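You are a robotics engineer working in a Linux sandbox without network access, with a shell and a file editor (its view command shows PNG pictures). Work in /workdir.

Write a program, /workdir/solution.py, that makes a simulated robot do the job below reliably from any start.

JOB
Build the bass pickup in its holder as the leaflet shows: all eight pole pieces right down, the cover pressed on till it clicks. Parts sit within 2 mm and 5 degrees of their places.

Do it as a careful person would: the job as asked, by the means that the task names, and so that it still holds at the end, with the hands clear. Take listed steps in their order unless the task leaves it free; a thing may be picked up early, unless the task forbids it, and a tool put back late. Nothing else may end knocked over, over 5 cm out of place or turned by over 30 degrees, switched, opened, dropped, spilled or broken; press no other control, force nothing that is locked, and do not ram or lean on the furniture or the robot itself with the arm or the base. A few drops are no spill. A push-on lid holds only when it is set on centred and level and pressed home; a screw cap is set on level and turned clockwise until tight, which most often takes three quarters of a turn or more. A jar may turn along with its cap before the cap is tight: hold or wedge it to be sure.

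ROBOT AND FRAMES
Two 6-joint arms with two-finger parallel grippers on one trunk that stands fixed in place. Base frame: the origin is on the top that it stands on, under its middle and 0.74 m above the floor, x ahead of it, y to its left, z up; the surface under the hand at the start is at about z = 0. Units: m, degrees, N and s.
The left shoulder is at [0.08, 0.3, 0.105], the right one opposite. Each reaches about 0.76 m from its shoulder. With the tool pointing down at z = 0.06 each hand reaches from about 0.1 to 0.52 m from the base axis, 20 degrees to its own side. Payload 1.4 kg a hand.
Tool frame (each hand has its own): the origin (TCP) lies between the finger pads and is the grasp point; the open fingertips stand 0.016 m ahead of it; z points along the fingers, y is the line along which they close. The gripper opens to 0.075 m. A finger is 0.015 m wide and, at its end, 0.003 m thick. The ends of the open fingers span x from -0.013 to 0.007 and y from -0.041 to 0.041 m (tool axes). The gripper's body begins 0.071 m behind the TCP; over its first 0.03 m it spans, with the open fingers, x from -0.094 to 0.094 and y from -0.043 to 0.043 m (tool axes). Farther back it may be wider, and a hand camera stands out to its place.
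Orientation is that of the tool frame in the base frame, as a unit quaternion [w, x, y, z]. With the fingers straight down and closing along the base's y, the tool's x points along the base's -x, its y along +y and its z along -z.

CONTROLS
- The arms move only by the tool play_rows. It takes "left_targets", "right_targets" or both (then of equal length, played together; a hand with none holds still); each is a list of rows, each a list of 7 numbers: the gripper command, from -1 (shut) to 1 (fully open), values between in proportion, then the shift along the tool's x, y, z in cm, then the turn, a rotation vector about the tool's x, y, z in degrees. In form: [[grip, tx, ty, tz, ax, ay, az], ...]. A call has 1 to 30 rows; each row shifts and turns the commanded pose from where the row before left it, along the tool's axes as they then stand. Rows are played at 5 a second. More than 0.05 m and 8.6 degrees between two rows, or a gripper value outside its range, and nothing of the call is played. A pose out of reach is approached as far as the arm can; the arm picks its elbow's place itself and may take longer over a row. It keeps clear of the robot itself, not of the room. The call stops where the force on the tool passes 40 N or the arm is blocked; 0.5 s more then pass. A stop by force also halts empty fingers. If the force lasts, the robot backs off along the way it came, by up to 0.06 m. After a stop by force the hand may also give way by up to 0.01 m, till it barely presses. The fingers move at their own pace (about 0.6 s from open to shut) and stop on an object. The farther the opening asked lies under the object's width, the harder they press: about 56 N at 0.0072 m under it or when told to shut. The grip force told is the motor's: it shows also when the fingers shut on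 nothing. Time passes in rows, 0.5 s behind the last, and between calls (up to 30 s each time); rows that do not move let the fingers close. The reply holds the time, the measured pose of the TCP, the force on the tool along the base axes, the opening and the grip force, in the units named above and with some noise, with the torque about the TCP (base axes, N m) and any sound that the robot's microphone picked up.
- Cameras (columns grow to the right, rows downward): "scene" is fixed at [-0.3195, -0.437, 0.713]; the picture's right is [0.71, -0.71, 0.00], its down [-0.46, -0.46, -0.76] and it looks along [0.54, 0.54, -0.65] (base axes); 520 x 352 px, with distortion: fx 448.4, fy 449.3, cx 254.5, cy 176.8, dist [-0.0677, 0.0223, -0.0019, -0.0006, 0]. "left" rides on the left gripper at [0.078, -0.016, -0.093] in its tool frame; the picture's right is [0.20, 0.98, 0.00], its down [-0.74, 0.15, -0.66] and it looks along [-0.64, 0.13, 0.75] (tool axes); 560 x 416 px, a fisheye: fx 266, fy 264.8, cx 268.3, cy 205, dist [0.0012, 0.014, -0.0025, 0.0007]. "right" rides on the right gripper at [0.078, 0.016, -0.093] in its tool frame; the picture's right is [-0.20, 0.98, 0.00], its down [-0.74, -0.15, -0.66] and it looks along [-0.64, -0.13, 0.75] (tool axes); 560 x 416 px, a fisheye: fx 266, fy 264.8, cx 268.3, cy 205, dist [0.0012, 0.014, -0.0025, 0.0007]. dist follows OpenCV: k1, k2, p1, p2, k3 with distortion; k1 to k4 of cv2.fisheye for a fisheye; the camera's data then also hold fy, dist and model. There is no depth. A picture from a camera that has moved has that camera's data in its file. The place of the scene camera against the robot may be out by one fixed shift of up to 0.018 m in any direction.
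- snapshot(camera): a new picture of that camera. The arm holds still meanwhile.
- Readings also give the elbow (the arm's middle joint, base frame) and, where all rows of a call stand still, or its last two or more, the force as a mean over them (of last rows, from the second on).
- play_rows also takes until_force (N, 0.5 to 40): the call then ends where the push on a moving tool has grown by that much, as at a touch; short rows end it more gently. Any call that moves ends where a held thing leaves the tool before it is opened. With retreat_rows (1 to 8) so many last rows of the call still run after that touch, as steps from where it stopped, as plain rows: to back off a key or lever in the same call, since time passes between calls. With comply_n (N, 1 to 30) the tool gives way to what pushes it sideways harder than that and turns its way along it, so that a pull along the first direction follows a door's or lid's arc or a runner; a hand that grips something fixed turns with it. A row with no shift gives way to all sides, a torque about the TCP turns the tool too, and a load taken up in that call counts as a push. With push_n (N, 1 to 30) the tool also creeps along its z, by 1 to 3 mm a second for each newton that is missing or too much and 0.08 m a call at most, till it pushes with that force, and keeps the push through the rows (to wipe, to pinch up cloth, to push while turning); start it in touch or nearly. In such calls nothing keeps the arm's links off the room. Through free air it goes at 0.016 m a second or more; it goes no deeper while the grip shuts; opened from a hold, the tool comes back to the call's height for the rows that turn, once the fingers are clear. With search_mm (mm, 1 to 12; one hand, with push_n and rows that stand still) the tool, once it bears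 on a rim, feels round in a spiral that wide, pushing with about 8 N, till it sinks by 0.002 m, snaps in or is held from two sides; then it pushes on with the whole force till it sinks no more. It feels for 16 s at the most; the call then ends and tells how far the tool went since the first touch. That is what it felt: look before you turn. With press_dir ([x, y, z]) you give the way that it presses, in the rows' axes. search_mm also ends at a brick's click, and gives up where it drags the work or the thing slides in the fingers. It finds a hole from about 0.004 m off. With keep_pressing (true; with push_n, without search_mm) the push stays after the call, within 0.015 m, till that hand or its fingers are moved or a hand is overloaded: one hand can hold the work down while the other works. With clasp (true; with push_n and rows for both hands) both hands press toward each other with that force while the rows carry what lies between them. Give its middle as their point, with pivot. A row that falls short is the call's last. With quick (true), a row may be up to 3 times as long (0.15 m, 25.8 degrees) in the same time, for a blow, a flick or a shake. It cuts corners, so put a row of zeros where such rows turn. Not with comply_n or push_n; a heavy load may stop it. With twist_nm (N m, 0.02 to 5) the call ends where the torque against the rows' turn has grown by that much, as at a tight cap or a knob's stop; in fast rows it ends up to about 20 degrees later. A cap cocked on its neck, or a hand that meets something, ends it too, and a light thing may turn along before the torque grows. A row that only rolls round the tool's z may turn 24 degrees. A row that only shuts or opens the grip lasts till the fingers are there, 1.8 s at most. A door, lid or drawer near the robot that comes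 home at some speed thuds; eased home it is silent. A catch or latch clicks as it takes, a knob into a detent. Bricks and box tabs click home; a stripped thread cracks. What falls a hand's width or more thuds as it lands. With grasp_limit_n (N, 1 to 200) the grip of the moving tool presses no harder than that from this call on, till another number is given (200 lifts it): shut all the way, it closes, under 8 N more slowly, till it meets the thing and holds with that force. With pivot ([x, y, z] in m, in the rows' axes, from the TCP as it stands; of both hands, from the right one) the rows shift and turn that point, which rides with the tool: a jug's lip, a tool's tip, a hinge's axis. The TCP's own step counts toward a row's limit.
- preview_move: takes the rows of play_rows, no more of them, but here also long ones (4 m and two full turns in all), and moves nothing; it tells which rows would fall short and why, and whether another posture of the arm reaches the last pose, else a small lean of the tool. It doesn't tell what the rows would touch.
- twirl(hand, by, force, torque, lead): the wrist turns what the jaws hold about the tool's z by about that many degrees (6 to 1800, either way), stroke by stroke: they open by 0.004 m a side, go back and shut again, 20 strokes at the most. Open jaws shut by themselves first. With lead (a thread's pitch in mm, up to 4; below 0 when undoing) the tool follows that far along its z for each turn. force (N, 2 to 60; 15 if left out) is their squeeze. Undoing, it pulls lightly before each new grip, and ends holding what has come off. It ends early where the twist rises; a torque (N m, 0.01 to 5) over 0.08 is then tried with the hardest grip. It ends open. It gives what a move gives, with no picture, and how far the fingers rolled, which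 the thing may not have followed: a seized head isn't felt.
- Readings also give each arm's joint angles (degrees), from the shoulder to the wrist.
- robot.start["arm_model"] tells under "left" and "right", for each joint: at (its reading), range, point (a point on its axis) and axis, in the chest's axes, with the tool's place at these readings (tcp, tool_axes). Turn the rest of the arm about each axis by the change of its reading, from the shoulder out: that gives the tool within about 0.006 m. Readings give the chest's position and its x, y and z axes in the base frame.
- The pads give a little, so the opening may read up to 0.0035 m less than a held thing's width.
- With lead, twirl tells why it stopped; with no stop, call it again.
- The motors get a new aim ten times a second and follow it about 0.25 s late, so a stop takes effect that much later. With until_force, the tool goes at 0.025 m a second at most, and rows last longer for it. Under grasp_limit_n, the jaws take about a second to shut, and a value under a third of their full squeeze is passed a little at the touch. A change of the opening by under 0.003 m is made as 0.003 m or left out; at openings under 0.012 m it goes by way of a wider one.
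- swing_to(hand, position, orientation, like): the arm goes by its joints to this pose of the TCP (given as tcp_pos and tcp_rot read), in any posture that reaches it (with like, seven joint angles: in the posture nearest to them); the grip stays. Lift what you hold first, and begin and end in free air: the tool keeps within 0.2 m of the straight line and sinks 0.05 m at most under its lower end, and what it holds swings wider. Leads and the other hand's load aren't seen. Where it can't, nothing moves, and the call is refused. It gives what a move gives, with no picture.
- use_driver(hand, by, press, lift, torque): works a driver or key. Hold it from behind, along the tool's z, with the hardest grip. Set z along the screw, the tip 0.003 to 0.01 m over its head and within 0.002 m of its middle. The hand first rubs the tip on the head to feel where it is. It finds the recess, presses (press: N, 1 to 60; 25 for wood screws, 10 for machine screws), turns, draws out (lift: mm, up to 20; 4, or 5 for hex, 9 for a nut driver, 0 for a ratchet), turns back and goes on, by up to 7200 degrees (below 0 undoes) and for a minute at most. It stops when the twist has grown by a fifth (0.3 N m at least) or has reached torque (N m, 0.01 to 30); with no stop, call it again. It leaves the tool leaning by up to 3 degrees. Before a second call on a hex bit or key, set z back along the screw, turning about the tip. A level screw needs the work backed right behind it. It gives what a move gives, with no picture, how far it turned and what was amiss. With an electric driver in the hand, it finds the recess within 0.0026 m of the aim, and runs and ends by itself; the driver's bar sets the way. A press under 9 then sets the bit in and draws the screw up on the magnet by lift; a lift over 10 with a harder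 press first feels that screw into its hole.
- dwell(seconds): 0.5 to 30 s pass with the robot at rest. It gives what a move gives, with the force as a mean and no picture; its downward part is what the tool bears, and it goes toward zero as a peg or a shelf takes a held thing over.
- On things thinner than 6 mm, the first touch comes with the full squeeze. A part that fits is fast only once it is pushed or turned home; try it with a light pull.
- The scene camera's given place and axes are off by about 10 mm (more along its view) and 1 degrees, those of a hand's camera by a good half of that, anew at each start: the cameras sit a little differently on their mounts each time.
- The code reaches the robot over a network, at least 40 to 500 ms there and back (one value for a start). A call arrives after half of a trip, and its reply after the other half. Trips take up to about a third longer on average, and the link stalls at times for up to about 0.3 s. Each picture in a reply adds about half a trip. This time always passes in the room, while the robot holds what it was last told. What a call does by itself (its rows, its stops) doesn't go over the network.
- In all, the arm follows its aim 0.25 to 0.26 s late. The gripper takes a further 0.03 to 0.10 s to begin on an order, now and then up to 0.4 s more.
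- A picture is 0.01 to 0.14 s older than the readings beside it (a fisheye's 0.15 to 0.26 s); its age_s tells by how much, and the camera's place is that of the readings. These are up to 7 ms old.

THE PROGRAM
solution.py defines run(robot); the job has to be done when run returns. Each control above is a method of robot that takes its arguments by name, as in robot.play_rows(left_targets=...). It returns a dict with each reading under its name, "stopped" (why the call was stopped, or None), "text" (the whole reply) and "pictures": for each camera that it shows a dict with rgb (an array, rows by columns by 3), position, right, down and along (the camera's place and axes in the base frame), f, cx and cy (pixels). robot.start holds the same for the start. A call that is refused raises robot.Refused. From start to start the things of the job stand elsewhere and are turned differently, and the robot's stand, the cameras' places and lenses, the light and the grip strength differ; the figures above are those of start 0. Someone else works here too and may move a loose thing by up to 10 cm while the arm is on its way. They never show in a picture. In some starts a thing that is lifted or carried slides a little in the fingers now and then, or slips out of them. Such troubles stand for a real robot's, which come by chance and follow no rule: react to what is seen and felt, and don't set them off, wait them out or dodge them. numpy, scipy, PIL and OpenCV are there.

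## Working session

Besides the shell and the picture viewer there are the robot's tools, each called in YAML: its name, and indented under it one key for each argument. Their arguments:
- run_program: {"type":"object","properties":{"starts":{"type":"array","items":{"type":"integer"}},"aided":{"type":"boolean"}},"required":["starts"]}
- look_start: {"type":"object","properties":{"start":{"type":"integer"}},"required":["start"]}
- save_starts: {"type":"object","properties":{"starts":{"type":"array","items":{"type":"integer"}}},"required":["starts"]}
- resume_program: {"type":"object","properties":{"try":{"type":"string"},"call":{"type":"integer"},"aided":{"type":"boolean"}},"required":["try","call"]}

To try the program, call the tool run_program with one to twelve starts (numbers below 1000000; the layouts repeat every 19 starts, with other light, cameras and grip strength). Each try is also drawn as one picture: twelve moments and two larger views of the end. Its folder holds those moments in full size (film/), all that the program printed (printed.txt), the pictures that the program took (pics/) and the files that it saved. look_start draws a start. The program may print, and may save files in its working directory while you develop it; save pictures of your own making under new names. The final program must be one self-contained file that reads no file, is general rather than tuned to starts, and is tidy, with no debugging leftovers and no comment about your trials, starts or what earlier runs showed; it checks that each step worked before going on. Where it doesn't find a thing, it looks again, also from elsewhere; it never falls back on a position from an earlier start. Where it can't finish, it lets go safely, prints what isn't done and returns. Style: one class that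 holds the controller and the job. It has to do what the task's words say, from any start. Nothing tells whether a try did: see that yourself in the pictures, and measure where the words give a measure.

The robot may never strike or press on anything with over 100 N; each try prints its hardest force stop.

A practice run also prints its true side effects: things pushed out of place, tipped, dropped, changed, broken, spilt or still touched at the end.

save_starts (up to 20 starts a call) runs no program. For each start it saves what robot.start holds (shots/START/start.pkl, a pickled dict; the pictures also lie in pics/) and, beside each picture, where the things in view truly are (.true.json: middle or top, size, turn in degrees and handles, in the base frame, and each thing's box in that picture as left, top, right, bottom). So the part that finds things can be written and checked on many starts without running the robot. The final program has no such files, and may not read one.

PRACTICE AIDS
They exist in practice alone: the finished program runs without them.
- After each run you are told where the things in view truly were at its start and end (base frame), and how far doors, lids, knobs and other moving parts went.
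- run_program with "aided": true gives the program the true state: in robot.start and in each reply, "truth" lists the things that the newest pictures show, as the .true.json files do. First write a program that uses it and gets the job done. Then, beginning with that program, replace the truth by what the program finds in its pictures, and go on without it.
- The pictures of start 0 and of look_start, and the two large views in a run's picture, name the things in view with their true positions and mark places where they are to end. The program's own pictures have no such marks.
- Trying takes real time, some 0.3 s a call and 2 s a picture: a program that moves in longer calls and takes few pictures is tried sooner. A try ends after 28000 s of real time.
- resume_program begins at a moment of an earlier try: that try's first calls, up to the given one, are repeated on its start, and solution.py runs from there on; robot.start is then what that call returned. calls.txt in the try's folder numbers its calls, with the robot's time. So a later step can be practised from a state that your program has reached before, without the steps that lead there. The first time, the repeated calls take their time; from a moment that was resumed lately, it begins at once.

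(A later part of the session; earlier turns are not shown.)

```bash
cd /workdir; wc -l src/*; cat src/a_head.py; cat tmp/x4.py
```

```text
  503 src/a_head.py
  507 src/b_see.py
  294 src/c_move.py
  388 src/d_job.py
 1692 total
"""Builds the bass pickup in its holder: baseplate, two coils, eight pole pieces, cover.

The arms are soft and their readings are off, so everything is steered by the hand cameras.
One Kalman filter holds the arms' errors, the cameras' mounts and the pose of every thing; it
is fed by fitting each thing's edges to the pictures.  Lengths are in metres and angles in
radians unless they are written with MM or DEG.  A thing's frame lies in the middle of its
foot, with x along its long side.
"""
from itertools import chain, combinations, islice
from types import SimpleNamespace as Record

import cv2
import numpy as np
from scipy.ndimage import gaussian_filter1d
from scipy.spatial.transform import Rotation

MM, DEG = 0.001, np.pi / 180
QUADRANTS = np.array([(1, 1), (-1, 1), (1, -1), (-1, -1)])


# ---------------------------------------------------------------- rigid motions

def turn(axis, angle):
    """Rotation matrix about the x (0), y (1) or z (2) axis."""
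    i, j = (axis + 1) % 3, (axis + 2) % 3
    matrix = np.eye(3)
    matrix[i, i] = matrix[j, j] = np.cos(angle)
    matrix[j, i] = np.sin(angle)
    matrix[i, j] = -matrix[j, i]
    return matrix


def frame(position=(0, 0, 0), axes=np.eye(3)):
    pose = np.eye(4)
    pose[:3, :3], pose[:3, 3] = axes, position
    return pose


def level(x, y, z, yaw):
    return frame((x, y, z), turn(2, yaw))


def inverse(pose):
    return frame(-pose[:3, :3].T @ pose[:3, 3], pose[:3, :3].T)


def moved(pose, points):
    return points @ pose[:3, :3].T + pose[:3, 3]


def from_twist(twist):
    return frame(twist[:3], cv2.Rodrigues(np.array(twist[3:], float))[0])


def to_twist(pose):
    return np.r_[pose[:3, 3], Rotation.from_matrix(pose[:3, :3]).as_rotvec()]


def yaw_of(pose):
    return np.arctan2(pose[1, 0], pose[0, 0])


def raised(pose, height):
    return frame((0, 0, height)) @ pose


def spread(shift, angle):
    """Standard deviations of a twist, given in millimetres and degrees."""
    return np.r_[np.ones(3) * shift * MM, np.ones(3) * angle * DEG]


# ---------------------------------------------------------------- the arms

DOWN = np.diag([-1.0, 1.0, -1.0])
UPPER_ARM, FOREARM, WRIST = 0.264, np.array([0.245, 0, 0.06]), 0.074
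HAND = np.array([0.044, 0, 0.1663])
JOINT_LOW = np.array([-148, -88, -88, -178, -88, -118]) * DEG
JOINT_HIGH = np.array([148, 118, 85, -2, 88, 118]) * DEG
FRICTION = np.array([[0.5, 1.12, 0.95, 1.25, 0.9, 0.78],        # how far a joint trails its command, forward
                     [0.5, 1.55, 1.2, 1.25, 0.9, 0.78]]) * DEG   # and backward
HOLD = np.array([0.3, 0.2, 0.2, 0.4, 0.4, 0.4]) * DEG            # a lead that takes up the play and moves nothing
SCATTER = np.array([0.09, 0.15, 0.2, 0.12, 0.1, 0.1]) * DEG      # how finely a joint can be set
BACKLASH = np.array([0.21, 0.05, 0.03, 0.15, 0.11, 0.11]) * DEG
STIFFNESS = np.array([80.0, 80.0, 80.0, 10.0, 10.0, 10.0])       # N m per radian
SHOULDER = np.eye(6)[1]
RUN_UP, SHOULDER_STEP = 0.65 * DEG, 1.3 * DEG      # a shorter step may not break a joint loose
ROW_UNITS = spread(10, 1)
FULL_OPENING, TRAVEL_HEIGHT, HOVER = 0.075, 0.095, 0.0055

# An arm's part of the filter's state: errors of its joints, of its stand, its hand and its camera.
OFFSET, PLAY, SAG, DRIFT, FOOT, PALM, MOUNT = (np.arange(6) + 6 * k for k in range(7))
DRIFT_SIZE = np.array([0.05, 0.05, 0.05, 0.07, 0.07, 0.06]) * DEG
ARM_MEAN = np.r_[np.zeros(6), BACKLASH, np.array([0, -0.1, -0.42, -0.3, -0.3, 0]) * DEG, np.zeros(6),
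                 spread(0, (0, -1, 0)), spread((-1.6, 0, -1), 0), np.zeros(6)]
ARM_SPREAD = np.r_[np.array([0.4, 0.3, 0.3, 2.2, 1.5, 2.2]) * DEG, np.full(6, 0.05 * DEG),
                   np.array([0, 0.04, 0.1, 0.3, 0.5, 0]) * DEG, DRIFT_SIZE,
                   spread(40, (0.2, 0.25, 0.1)), spread((0.6, 0.6, 1.0), 0.2), spread((5, 4, 6), 0.5)]


def forward(base, joints):
    axes = turn(2, joints[0])
    position = base + axes[:, 0] * 0.02
    for angle, link in zip(joints[1:4], ((0, 0, UPPER_ARM), FOREARM, (0, 0, -WRIST))):
        axes = axes @ turn(1, angle)
        position = position + axes @ link
    axes = axes @ turn(0, joints[4]) @ turn(2, joints[5]) @ DOWN
    return frame(position + axes @ HAND, axes)


def backward(base, pose):
    """Joint angles for a tool pose; None if it is out of reach."""
    wrist = pose[:3, 3] - pose[:3, :3] @ HAND - base
    swing = np.arctan2(wrist[1], wrist[0])
    axes = turn(2, -swing) @ pose[:3, :3] @ DOWN
    pitch = np.arctan2(axes[0, 2], axes[2, 2])
    out = np.hypot(wrist[0], wrist[1]) - 0.02 + WRIST * np.sin(pitch)
    up = wrist[2] + WRIST * np.cos(pitch)
    fore = np.linalg.norm(FOREARM)
    cosine = (out ** 2 + up ** 2 - UPPER_ARM ** 2 - fore ** 2) / (2 * UPPER_ARM * fore)
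    if abs(cosine) > 1:
        return None
    bend = np.arccos(cosine)
    shoulder = np.arctan2(out, up) - np.arctan2(fore * np.sin(bend), UPPER_ARM + fore * cosine)
    elbow = bend - np.arctan2(FOREARM[0], FOREARM[2])
    return np.array([swing, shoulder, elbow, pitch - shoulder - elbow,
                     -np.arcsin(axes[1, 2]), np.arctan2(axes[1, 0], axes[1, 1])])


def pose_to_ask(base, joints):
    """The robot stops short of stretching its elbow; asking for this pose makes up for that."""
    bend = joints[2] + np.arctan2(FOREARM[0], FOREARM[2])
    shortfall = min(0.085 / np.sin(bend / 2) ** 2, 1.8) - 0.15
    return forward(base, joints - shortfall * DEG * np.array([0, -0.5, 1, -0.5, 0, 0]))


def jacobian(base, joints):
    """Shift and turn of the tool, in base axes, per radian of each joint."""
    pose = forward(base, joints)
    columns = []
    for step in np.eye(6) * 1e-6:
        other = forward(base, joints + step)
        spin = other[:3, :3] @ pose[:3, :3].T
        columns.append(np.r_[other[:3, 3] - pose[:3, 3], spin[2, 1], spin[0, 2], spin[1, 0]])
    return np.array(columns).T * 1e6


def gravity_load(base, joints):
    """Rough measure of the weight that each joint bears."""
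    motion = jacobian(base, joints)
    hand = forward(base, joints)[:3, :3] @ (-0.044, 0, -0.13)
    load = motion[2] + np.cross(hand, (0, 0, 1)) @ motion[3:]
    load[1] -= 0.2 * np.sin(joints[1])
    return 10 * load


def joint_margin(joints):
    return -np.pi if joints is None else min((joints - JOINT_LOW).min(), (JOINT_HIGH - joints).min())


def hand_pose(position, yaw=0.0, lean=0.0):
    """Tool pointing down, facing along yaw, its fingers leaning forward by lean."""
    return frame(position, turn(2, yaw) @ turn(1, -lean) @ DOWN)


# ---------------------------------------------------------------- edge models
# A model is a table of edge samples.  Each has a point, a tangent, an outward direction, the
# side from which it is seen (1 from outside, -1 from inside, 0 always) and colour weights
# under which the inside is the brighter (all zero: any change of colour will do), and a weight.

POINT, TANGENT, OUTWARD, SIDE, COLOUR, WEIGHT = slice(0, 3), slice(3, 6), slice(6, 9), 9, slice(10, 13), 13
WARM, BRIGHT, ANY = np.array([1.0, 0, -1.0]), np.array([0.4, 0.45, 0.15]), np.zeros(3)
YELLOW, CREAM = np.array([0.5, 0.5, -1.0]), np.array([0.55, 0.45, 0])
DARK, BROWN, LIT = np.array([-0.1, -0.3, -0.6]), np.array([0.3, 0, -1.0]), np.array([0.2, 0.2, 0.8])


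def samples(points, tangents, outward, side, colour):
    table = np.ones((len(points), 14))
    table[:, POINT], table[:, TANGENT], table[:, OUTWARD] = np.array(points) * MM, tangents, outward
    table[:, SIDE], table[:, COLOUR] = side, colour
    return table


def flat_edges(points, outward, z, side, colour):
    """Level edges, given for one quadrant and mirrored into all four."""
    points = (QUADRANTS[:, None] * points).reshape(-1, 2)
    outward = (QUADRANTS[:, None] * outward).reshape(-1, 2)
    outward = np.c_[outward, np.zeros(len(points))]
    return samples(np.c_[points, np.full(len(points), z)], np.cross((0, 0, 1), outward), outward, side, colour)


def straight(start, end, z, count, side, colour):
    along = np.subtract(end, start) / np.linalg.norm(np.subtract(end, start))
    points = np.linspace(start + 1.2 * along, end - 1.2 * along, count)
    return flat_edges(points, np.tile((along[1], -along[0]), (count, 1)), z, side, colour)


def arc(centre, radius, z, count, side, colour, sweep=360):
    angles = (np.arange(count) + 0.5) * sweep * DEG / count
    outward = np.c_[np.cos(angles), np.sin(angles)]
    return flat_edges(centre + radius * outward, outward, z, side, colour)


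def outline(a, b, radius, z, side, colour):
    """A rounded rectangle of half sizes a and b."""
    parts = [straight((a - radius, b), (0, b), z, round((a - radius) / 3.5), side, colour)]
    if b - radius > 4:
        parts.append(straight((a, 0), (a, b - radius), z, round((b - radius) / 3), side, colour))
    if radius:
        parts.append(arc((a - radius, b - radius), radius, z, round(radius / 1.7), side, colour, 90))
    return np.vstack(parts)


def doubtful(edges):
    edges[:, WEIGHT] = 0.05
    return edges


def board_edges(a, b, height):
    return np.vstack([outline(a, b, 0, height, -1, WARM), outline(a, b, 0, height, 1, LIT), outline(a, b, 0, 0, 1, BROWN)])


def nest_edges(z_notch, z_rim, side):
    return np.vstack([straight((27.9, 21), (0, 21), z_notch, 8, side, -WARM),
                      straight((27.9, 27.9), (27.9, 21), z_notch, 3, side, -WARM),
                      straight((53.55, 30.9), (27.9, 30.9), z_rim, 8, side, -WARM),
                      straight((53.55, 0), (53.55, 30.9), z_rim, 10, side, -WARM)])


def post_edges(eye, x, y, radius, heights, colour):
    """The two flanks of an upright round post, as they are seen from eye."""
    flank = np.cross((0, 0, 1), eye / MM - (x, y, 0))
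    flank /= np.linalg.norm(flank) + 1e-12
    return np.vstack([samples([(x, y, z) + radius * outward for z in heights], (0, 0, 1), outward, 0, colour)
                      for outward in (flank, -flank)])


FINGER_OUTER = np.array([(7, 2.95, 16), (7.2, 7.7, -11.5), (7.4, 22.8, -48)])
FINGER_INNER = np.array([(7, 0, 16), (-4.5, 0, 16), (-20.4, 0.13, -2.4), (-40.3, 1.7, -23.7), (-56.6, 2.75, -41.8)])


def finger_edges(opening):
    """Outline of both fingers in the tool frame; the inner edges show only when they are wide apart."""
    runs = [(*FINGER_OUTER[:2], 8, (0, 1, 0)), (*FINGER_OUTER[1:], 12, (0, 1, 0)),
            (FINGER_INNER[0], FINGER_OUTER[0], 1, (0, 0, 1))]
    if opening > 0.045:
        runs += [(*FINGER_INNER[k:k + 2], count, (0, -1, 0)) for k, count in enumerate((2, 6, 6, 5))]
    table = []
    for start, end, count, outward in runs:
        share = (np.arange(count) + 1) / (count + 1)
        points = start + np.outer(share, end - start) + (0, opening / 2 / MM, 0)
        for mirror in np.array([(1, 1, 1), (1, -1, 1)]):
            table.append(samples(points * mirror, (end - start) * mirror / np.linalg.norm(end - start),
                                 outward * mirror, 0, DARK))
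    return np.vstack(table)


def box(a, b, z0, z1, x0=None):
    return np.array([(-a if x0 is None else x0, -b, z0), (a, b, z1)]) * MM


def kind(count, size, rests, edges, colour, boxes=(), posts=()):
    """count: how many there are; size: half length, half width, height; rests: heights it is found at."""
    return Record(count=count, size=np.array(size) * MM, rests=np.array(rests) * MM, colour=colour,
                  edges=np.vstack(edges), boxes=list(boxes), posts=posts)


KINDS = {
    "holder": kind(1, (84.3, 49.5, 12), [0], [
        board_edges(84.3, 49.5, 12),
        nest_edges(12, 12, 1), nest_edges(21.9, 25.35, -1), arc((72.7, 37.9), 4.15, 12.3, 10, 0, -WARM)], "wood",
        [box(53.55, 21, 12, 21.9), box(53.55, 30.9, 12, 24.4, 27.9), box(-27.9, 30.9, 12, 24.4, -53.55)]),
    "block": kind(1, (72.5, 39.8, 11), [0], [
        board_edges(72.5, 39.8, 11),
        *[arc((x, 22), 5.4, 11, 8, 0, (-1, 0, 0.5)) for x in (18, 54)]], "wood"),
    "coil": kind(2, (44.85, 11.05, 14), [0], [
        outline(44.85, 11.05, 9.15, 14, -1, CREAM), outline(44.85, 11.05, 9.15, 13.5, 1, CREAM),
        *[arc((x, 0), 4.92, 14, 8, 0, -BRIGHT, 180) for x in (9.5, 28.5)],
        arc((40.45, 0), 1.7, 14, 3, 0, -BRIGHT, 180)], "cream"),
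    "cover": kind(1, (48.6, 26.65, 18), [0], [
        outline(48.2, 26.25, 4.9, 18, -1, DARK), outline(48.6, 26.65, 5.3, 0, 1, DARK),
        *[arc((x, 12), 5.37, 18.1, 10, 0, ANY) for x in (9.5, 28.5)]], "black"),
    "plate": kind(1, (48.85, 26.55, 2.6), [18, 0], [
        outline(48.85, 26.55, 4.9, 2.6, -1, YELLOW), *[doubtful(outline(48.85, 26.55, 4.9, z, 1, YELLOW)) for z in (0, 2.6)]], "brass",
        posts=[(x, y, 1.3, (3.5, 5, 6.5, 8), -BRIGHT) for x, y in QUADRANTS * (40.45, 12)]),
    "pole": kind(8, (4.75, 4.75, 21), [0], [arc((0, 0), 4.7, 20.4, 4, 0, ANY, 90), arc((0, 0), 4.7, 0.9, 3, 1, ANY, 90)], "steel",
                 posts=[(0, 0, 4.75, np.linspace(1.5, 19.5, 9), ANY)]),
}
BLOCK_HOLES = np.array([(x, y, 4) for x in (-54, -18, 18, 54) for y in (-22, 22)]) * MM
POLE_RANGE = 0.3      # beyond this a pole is too small to be told
MIDDLE = np.dstack([*np.mgrid[0.08:0.48:0.005, -0.4:0.4:0.005], np.zeros((80, 160))])      # where a part may be set down
LEAFLET_LENGTH, LEAFLET_HEIGHT, LEAFLET_LEAN = 0.42, 0.27, 20 * DEG
GROUND = np.dstack([*np.mgrid[0.3:0.72:0.004, -0.56:0.56:0.004], np.zeros((105, 280))])      # where the leaflet may stand


# ---------------------------------------------------------------- gripping and keeping clear

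def handling(grip_line, entry, caught, depth, turns, miss, tilt, yaw):
    """grip_line: height of the fingertips over the part's foot; entry: height over its seat at which it first
    touches; caught: how far it is in, from there, when it cannot miss any more; depth: how far the hand leads it
    in; turns: in how many ways it fits; then the misses that will do."""
    return Record(grip_line=grip_line * MM, entry=entry * MM, caught=caught * MM, depth=depth * MM,
                  turns=np.arange(turns) * 2 * np.pi / turns, tolerance=spread(miss, (tilt, tilt, yaw)))


HANDLING = {"plate": handling(-7, 3.5, 2.3, 3.5, 2, 0.6, 1.2, 0.7), "coil": handling(7.5, 7.4, 1.8, 3, 2, 0.45, 1.2, 0.55),
            "pole": handling(9.5, 14, 3, 8, 24, 0.5, 1.5, 25), "cover": handling(4.5, 14.1, 5, 11, 2, 0.6, 1.2, 0.7)}
AIM_OFFSETS = 2.2 * np.array([(0, 0, 0), (0, 0, 0), (1, 0, 0), (-1, 0, 0), (0, 1, 0), (0, -1, 0)])      # in misses that will do
COIL_ROLL = 12 * DEG      # no finger fits between the coils, so the second one is led in leaning away from the first
SEATING_PUSH, CLICK_PUSHES = 8, (13, 17, 21, 25, 29, 32)
TIP_GIVE = 0.001      # how far the fingertips yield under the seating push
LEANS = np.array([5, 10, 0, 15, -5, 20, -10, 25, -16, 30, -22, 35, -28, -34]) * DEG
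PINCH = np.array([0, 0, 0.012])      # the point between the pads that a part is held at
NEST_FLOOR, ROW, PITCH = 0.0219, 0.012, 0.019
# The robot's own mast and the stands of its arms: each has a place, heights and the radii there.
COLUMNS = [((0, 0), (0.065, 0.075, 0.125, 0.135), (0.05, 0.035, 0.035, 0.02)),
           *[((0.06, y), (0.06, 0.08, 0.13, 0.15, 0.17), (0.048, 0.062, 0.062, 0.05, 0)) for y in (0.3, -0.3)]]
REST_SIZE = np.array([0.06, 0.02, 0.018])

# Views of the left hand, mirrored for the right one: x, y, z, yaw and lean in degrees, and perhaps an opening.
SURVEY = [(0.33, 0.29, 0.12, 0, 0, 0.075), (0.24, 0.25, 0.14, -90, 0, 0.04), (0.17, 0.10, 0.12, -100, 0), (0.32, 0.06, 0.12, -45, 10)]
MORE_VIEWS = [(0.38, 0.17, 0.11, -20, 10), (0.38, 0.38, 0.11, 30, 10), (0.24, 0.43, 0.12, 60, 0), (0.26, 0.16, 0.11, 10, 0),
              (0.25, 0.02, 0.11, -110, 5), (0.35, 0.22, 0.11, -110, 0)]


def grip_pose(line, lean):
    """The tool's pose in the frame of a part, with its fingertips at the height line."""
    tips = 0.004 * np.cos(lean) + max(0.007 * np.sin(lean), -0.0045 * np.sin(lean))
    return hand_pose((0, 0, line + tips), 0, lean) @ frame(-PINCH)


def hand_points(side, opening):
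    """Points on the fingers, the gripper's body, its camera and the wrist, in the tool frame."""
    points = [(x, y, z) for x in np.linspace(-94, 20, 6) for y in (-44, -20, 0, 20, 44) for z in (-69, -105)]
    points += [(x, y - 16 * side, z) for x in (45, 70, 94) for y in (-16, 0, 16) for z in (-76, -115)]
    points += [(108, -16 * side, -98)]
    points += [(45 * np.cos(a) - 44, 45 * np.sin(a), z) for a in np.arange(8) * 45 * DEG for z in (-150, -200, -250)]
    for z in (16, 12, 8, 3, -3, -10, -18, -28, -40, -55):
        far = np.interp(-z, -FINGER_INNER[1:, 2], FINGER_INNER[1:, 0])
        thick = np.interp(-z, -FINGER_OUTER[:, 2], FINGER_OUTER[:, 1])
        points += [(x, mirror * (opening / 2 / MM + y), z) for x in np.linspace(far, 7, 3 + round(-far / 7))
                   for y in (0, thick) for mirror in (1, -1)]
    return np.array(points) * MM


def body_points(name):
    a, b, height = KINDS[name].size
    return np.array([(x, y, z) for x in np.linspace(-a, a, 2 + round(a / 0.006))
                     for y in np.linspace(-b, b, 2 + round(b / 0.006)) for z in (0, height)])


def robot_distance(points):
    return min((np.linalg.norm(points[:, :2] - place, axis=1) - np.interp(points[:, 2], heights, radii)).min()
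               for place, heights, radii in COLUMNS)


def box_distance(points, bounds):
    beyond = np.maximum(bounds[0] - points, points - bounds[1])
    return (np.linalg.norm(beyond.clip(0), axis=1) + beyond.max(1).clip(None, 0)).min()


# ---------------------------------------------------------------- pictures

def project(lens, points):
    """Pixels of points given in a fisheye camera's frame."""
    off_axis = np.hypot(points[..., 0], points[..., 1]) + 1e-12
    angle = np.arctan2(off_axis, points[..., 2])
    scale = angle * np.polyval([*lens["dist"][::-1], 1], angle * angle) / off_axis
    return np.stack([lens["f"] * scale * points[..., 0] + lens["cx"],
                     lens["fy"] * scale * points[..., 1] + lens["cy"]], -1)


def camera_pose(picture):
    left, _, right = np.linalg.svd(np.array([picture["right"], picture["down"], picture["along"]]).T)
    return frame(picture["position"], left @ right)


def pick_pixels(image, pixels, mode=cv2.INTER_LINEAR):
    pixels = pixels.astype(np.float32)
    return cv2.remap(image, pixels[..., 0], pixels[..., 1], mode)


def hidden(points, eye, bounds, slack=0.0004):
    """Which points a box hides from the eye."""
    rays = eye - points + 1e-12
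    near, far = (bounds[0] + slack - points) / rays, (bounds[1] - slack - points) / rays
    return np.maximum(np.minimum(near, far).max(1), 0) < np.minimum(np.maximum(near, far).min(1), 1)


def edge_pixels(lens, pose, edges):
    """Pixel, tangent and outward normal of each edge sample."""
    points = edges[:, POINT]
    pixels = project(lens, moved(pose, points))
    along = project(lens, moved(pose, points + 1e-4 * edges[:, TANGENT])) - pixels
    outward = project(lens, moved(pose, points + 1e-4 * edges[:, OUTWARD])) - pixels
    along /= np.linalg.norm(along, axis=1, keepdims=True) + 1e-12
    normals = along[:, ::-1] * (1, -1)
    return pixels, along, normals * np.where((normals * outward).sum(1) < 0, -1, 1)[:, None]


def edge_motion(lens, pose, points, normals):
    """Pixels that each sample moves along its normal per unit of a twist of its thing."""
    pixels = project(lens, moved(pose, points))
    shift = np.stack([((project(lens, moved(pose, points + step)) - pixels) * normals).sum(1)
                      for step in np.eye(3) * 1e-6], 1) * 1e6
    return np.c_[shift, np.cross(points, shift)]


def find_edges(shot, pose, edges, reach):
    """The likeliest edge within reach pixels of each sample: its pixel, normal and strength."""
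    pixels, along, normals = edge_pixels(shot.lens, pose, edges)
    steps = np.arange(-reach - 3, reach + 3.01, 0.5)
    scan = pixels[:, None] + steps[:, None] * normals[:, None]
    profile = sum(pick_pixels(shot.light, scan + k * along[:, None], cv2.INTER_CUBIC) for k in (-0.8, 0, 0.8)) / 3
    change = -2 * gaussian_filter1d(profile, 1.6, axis=1, order=1)
    weights = edges[:, None, COLOUR]
    slope = np.where(weights.any(2), (change * weights).sum(2), np.linalg.norm(change, axis=2) / np.sqrt(3))
    peaks = np.zeros(slope.shape, bool)
    peaks[:, 6:-6] = (slope[:, 6:-6] >= slope[:, 5:-7]) & (slope[:, 6:-6] > slope[:, 7:-5])
    merit = np.where(peaks, slope * np.exp(-0.5 * (steps / (1.1 * reach)) ** 2), 0)
    rows, best = np.arange(len(edges)), merit.argmax(1).clip(1)
    before, top, after = (slope[rows, best + k] for k in (-1, 0, 1))
    offset = steps[best] + (0.25 * (before - after) / np.minimum(before - 2 * top + after, -1e-9)).clip(-0.5, 0.5)
    brightness = profile[rows, best].mean(1) + 1
    strength = np.where(merit[rows, best] > 0, top / (np.minimum(0.7, 0.17 * np.sqrt(brightness.clip(1))) + 0.02 * brightness), 0)
    return pixels + offset[:, None] * normals, normals, strength, np.tanh(4 * change[rows, best].mean(1) / brightness)


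def fit_edges(shot, pose, edges, prior):
    """Fits a model to a picture, starting from pose with the covariance prior.

    A seventh unknown lets the bright side of all edges swell.  Gives the pose in the camera's
    frame, the edges' information matrix and remaining pull there, and the share of the samples
    that found their edge."""
    points, weights = edges[:, POINT], edges[:, WEIGHT]
    motion = edge_motion(shot.lens, pose, points, edge_pixels(shot.lens, pose, edges)[2])
    doubt = np.sqrt(np.percentile(((motion @ prior) * motion).sum(1), 80))
    stiffness, guess = np.diag([0.0] * 6 + [0.25 ** -2]), np.zeros(7)
    stiffness[:6, :6] = np.linalg.inv(prior)
    for reach in [r for r in (12, 8, 5) if r < 4 * doubt] + [3, 2, 1.5]:
        current = pose @ from_twist(guess[:6])
        found, normals, strength, swell = find_edges(shot, current, edges, reach)
        trust = ramp(strength, 0.75, 2.25)
        motion = np.c_[edge_motion(shot.lens, current, points, normals), swell]
        for scale in max(reach / 4, 0.4) * np.array([2.5, 1.5, 1, 1, 1]):
            pixels = project(shot.lens, moved(pose @ from_twist(guess[:6]), points))
            miss = ((found - pixels) * normals).sum(1) - swell * guess[6]
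            weighted = motion.T * weights * trust / (scale ** 2 + miss ** 2) * min(1, 60 / weights.sum())
            information, pull = weighted @ motion, weighted @ miss
            step = np.linalg.solve(information + stiffness, pull - stiffness @ guess)
            guess = guess + step
    pull = pull - information @ step
    coupling = information[:6, 6] / (information[6, 6] + stiffness[6, 6])
    return Record(pose=pose @ from_twist(guess[:6]), information=information[:6, :6] - np.outer(coupling, information[6, :6]),
                  pull=pull[:6], found=(abs(miss) < 0.7) * trust, match=np.average((abs(miss) < 0.7) * trust, weights=weights), edges=edges,
                  swell=guess[6])


def surprise(pose, covariance, fit):
    """Squared distance of a fit from the expected pose, in standard deviations."""
    miss = to_twist(inverse(pose) @ fit.pose)
    return miss @ np.linalg.solve(covariance, miss)


def ends_found(fit, length):
    """For each end of a long thing: 1 if its edge was found, -1 if it was not, 0 if it is out of view."""
    ends = [fit.found[sign * fit.edges[:, 0] > length - 0.003] for sign in (1, -1)]
    return np.array([0 if len(end) < 4 else 1 if end.mean() > 0.3 else -1 for end in ends])


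def ramp(values, start, end):
    return np.clip((values - start) / (end - start), 0, 1)


def colour_map(tint, colour):
    """How much each pixel looks like a material; tint is the log colour against the table's."""
    warmth, lightness = tint[..., 0] - tint[..., 2], tint.mean(-1)
    wood = ramp(warmth, 0.6, 0.95)
    cream = ramp(tint[..., 0], 0.25, 0.5) * ramp(warmth, 0.15, 0.35) * ramp(lightness, -0.05, 0.15)
    return {"wood": wood, "cream": cream, "brass": np.maximum(wood, cream),
            "black": ramp(lightness, -0.35, -0.7)}[colour]


def footprint_kernel(name, yaw, cell):
    """Template that answers to a thing's top in a map of its colour."""
    a, b, _ = KINDS[name].size
    grid = np.arange(-round((np.hypot(a, b) + 0.014) / cell), round((np.hypot(a, b) + 0.014) / cell) + 1) * cell
    along = abs(grid[:, None] * np.cos(yaw) + grid * np.sin(yaw))
    across = abs(grid * np.cos(yaw) - grid[:, None] * np.sin(yaw))
    outside = np.maximum(along - a, across - b)
    inside, around = outside < 0, (outside > 0.002) & (outside < 0.013)
    if name == "holder":
        nest = (along < 0.05) & (across < 0.022)
        inside &= (along > 0.056) | (across > 0.033)
        return (inside / inside.sum() - 0.5 * around / around.sum() - 0.5 * nest / nest.sum()).astype(np.float32)
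    return (inside / inside.sum() - around / around.sum()).astype(np.float32)


def disc_contrast(image, cell):
    """How far a pole's top stands out from nearly all that lies around it."""
    smooth = cv2.GaussianBlur(image, (0, 0), 0.0014 / cell)
    around = [np.roll(smooth, np.round(0.008 / cell * np.array([np.cos(a), np.sin(a)])).astype(int), (0, 1))
              for a in np.arange(12) * 30 * DEG]
    return smooth - np.sort(around, axis=0)[-3], np.median(around, axis=0)

def experiment(B):
    B.survey();name='coil';force=[40]
    grip0=B.set_grip
    def set_grip(arm,opening,**o):
        if 'grasp_limit_n' in o: o['grasp_limit_n']=force[0]
        grip0(arm,opening,**o)
    PickupBuilder.set_grip=lambda s,arm,opening,**o: PickupBuilder._sg(s,arm,opening,**({'grasp_limit_n':force[0]} if o else {}))
    def rel(arm):
        r=[l for l in LOG if l[0]=='call'][-1][4];T=B.tool(arm);c=[u for u in r.get('truth') or [] if 'coil' in u['name']]
        if not c: return np.full(4,np.nan)
        u=min(c,key=lambda u:np.linalg.norm(u['centre']-moved(T,PINCH)));return np.r_[moved(inverse(T),np.array(u['centre']))*1000,u['tilt']]
    conds=[(2.0,40),(7.5,200),(7.5,40),(2.0,200)];k0=int(B.robot.start['left_tcp_pos'][0]*1e4)%4
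    for k in range(12):
        line,force[0]=conds[(k+k0)%4];HANDLING['coil'].grip_line=line*MM
        try:
            def find():
                plans=[B.plan(t,[B.new_seat(name,None,level(*B.pose(t)[:2,3],0,yaw_of(B.pose(t))))]) for t in B.named(name)]
                return min(filter(None,plans),key=lambda p:p.cost,default=None)
            plan=B.search(name,find);arm=plan.arm;thing=plan.thing
            B.take(plan);B.failed_grips.clear();q=arm.joints.copy()
            r=[l for l in LOG if l[0]=='call'][-1][4];t0=r['time_s'];a=rel(arm);out=[]
            for j in range(7):
                B.glide(arm,[q-SHOULDER*s*DEG for s in (3,6,9,9,6,3,0)]);out.append(rel(arm)-a)
            say('CARRY',line,force[0],r[arm.name+'_grasp_force'],[l for l in LOG if l[0]=='call'][-1][4]['time_s']-t0,*out)
            B.allow_slide(thing,(0.5,0.5,0.5));B.look(arm)
            B.set_down(thing,plan.seat)
        except InterruptedError as e:
            say('CARRY',line,force[0],'SETBACK',e,*(out if 'slipped' in str(e) and 'out' in dir() else []))
            B.failed_grips.clear()
            if arm.held: B.set_down(arm.held)
            B.travel(arm,B.lifted(arm,arm.joints,0.09));B.look(arm)
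        out=[]
    for arm in B.arms: B.withdraw(arm)
PickupBuilder._sg=PickupBuilder.set_grip
```

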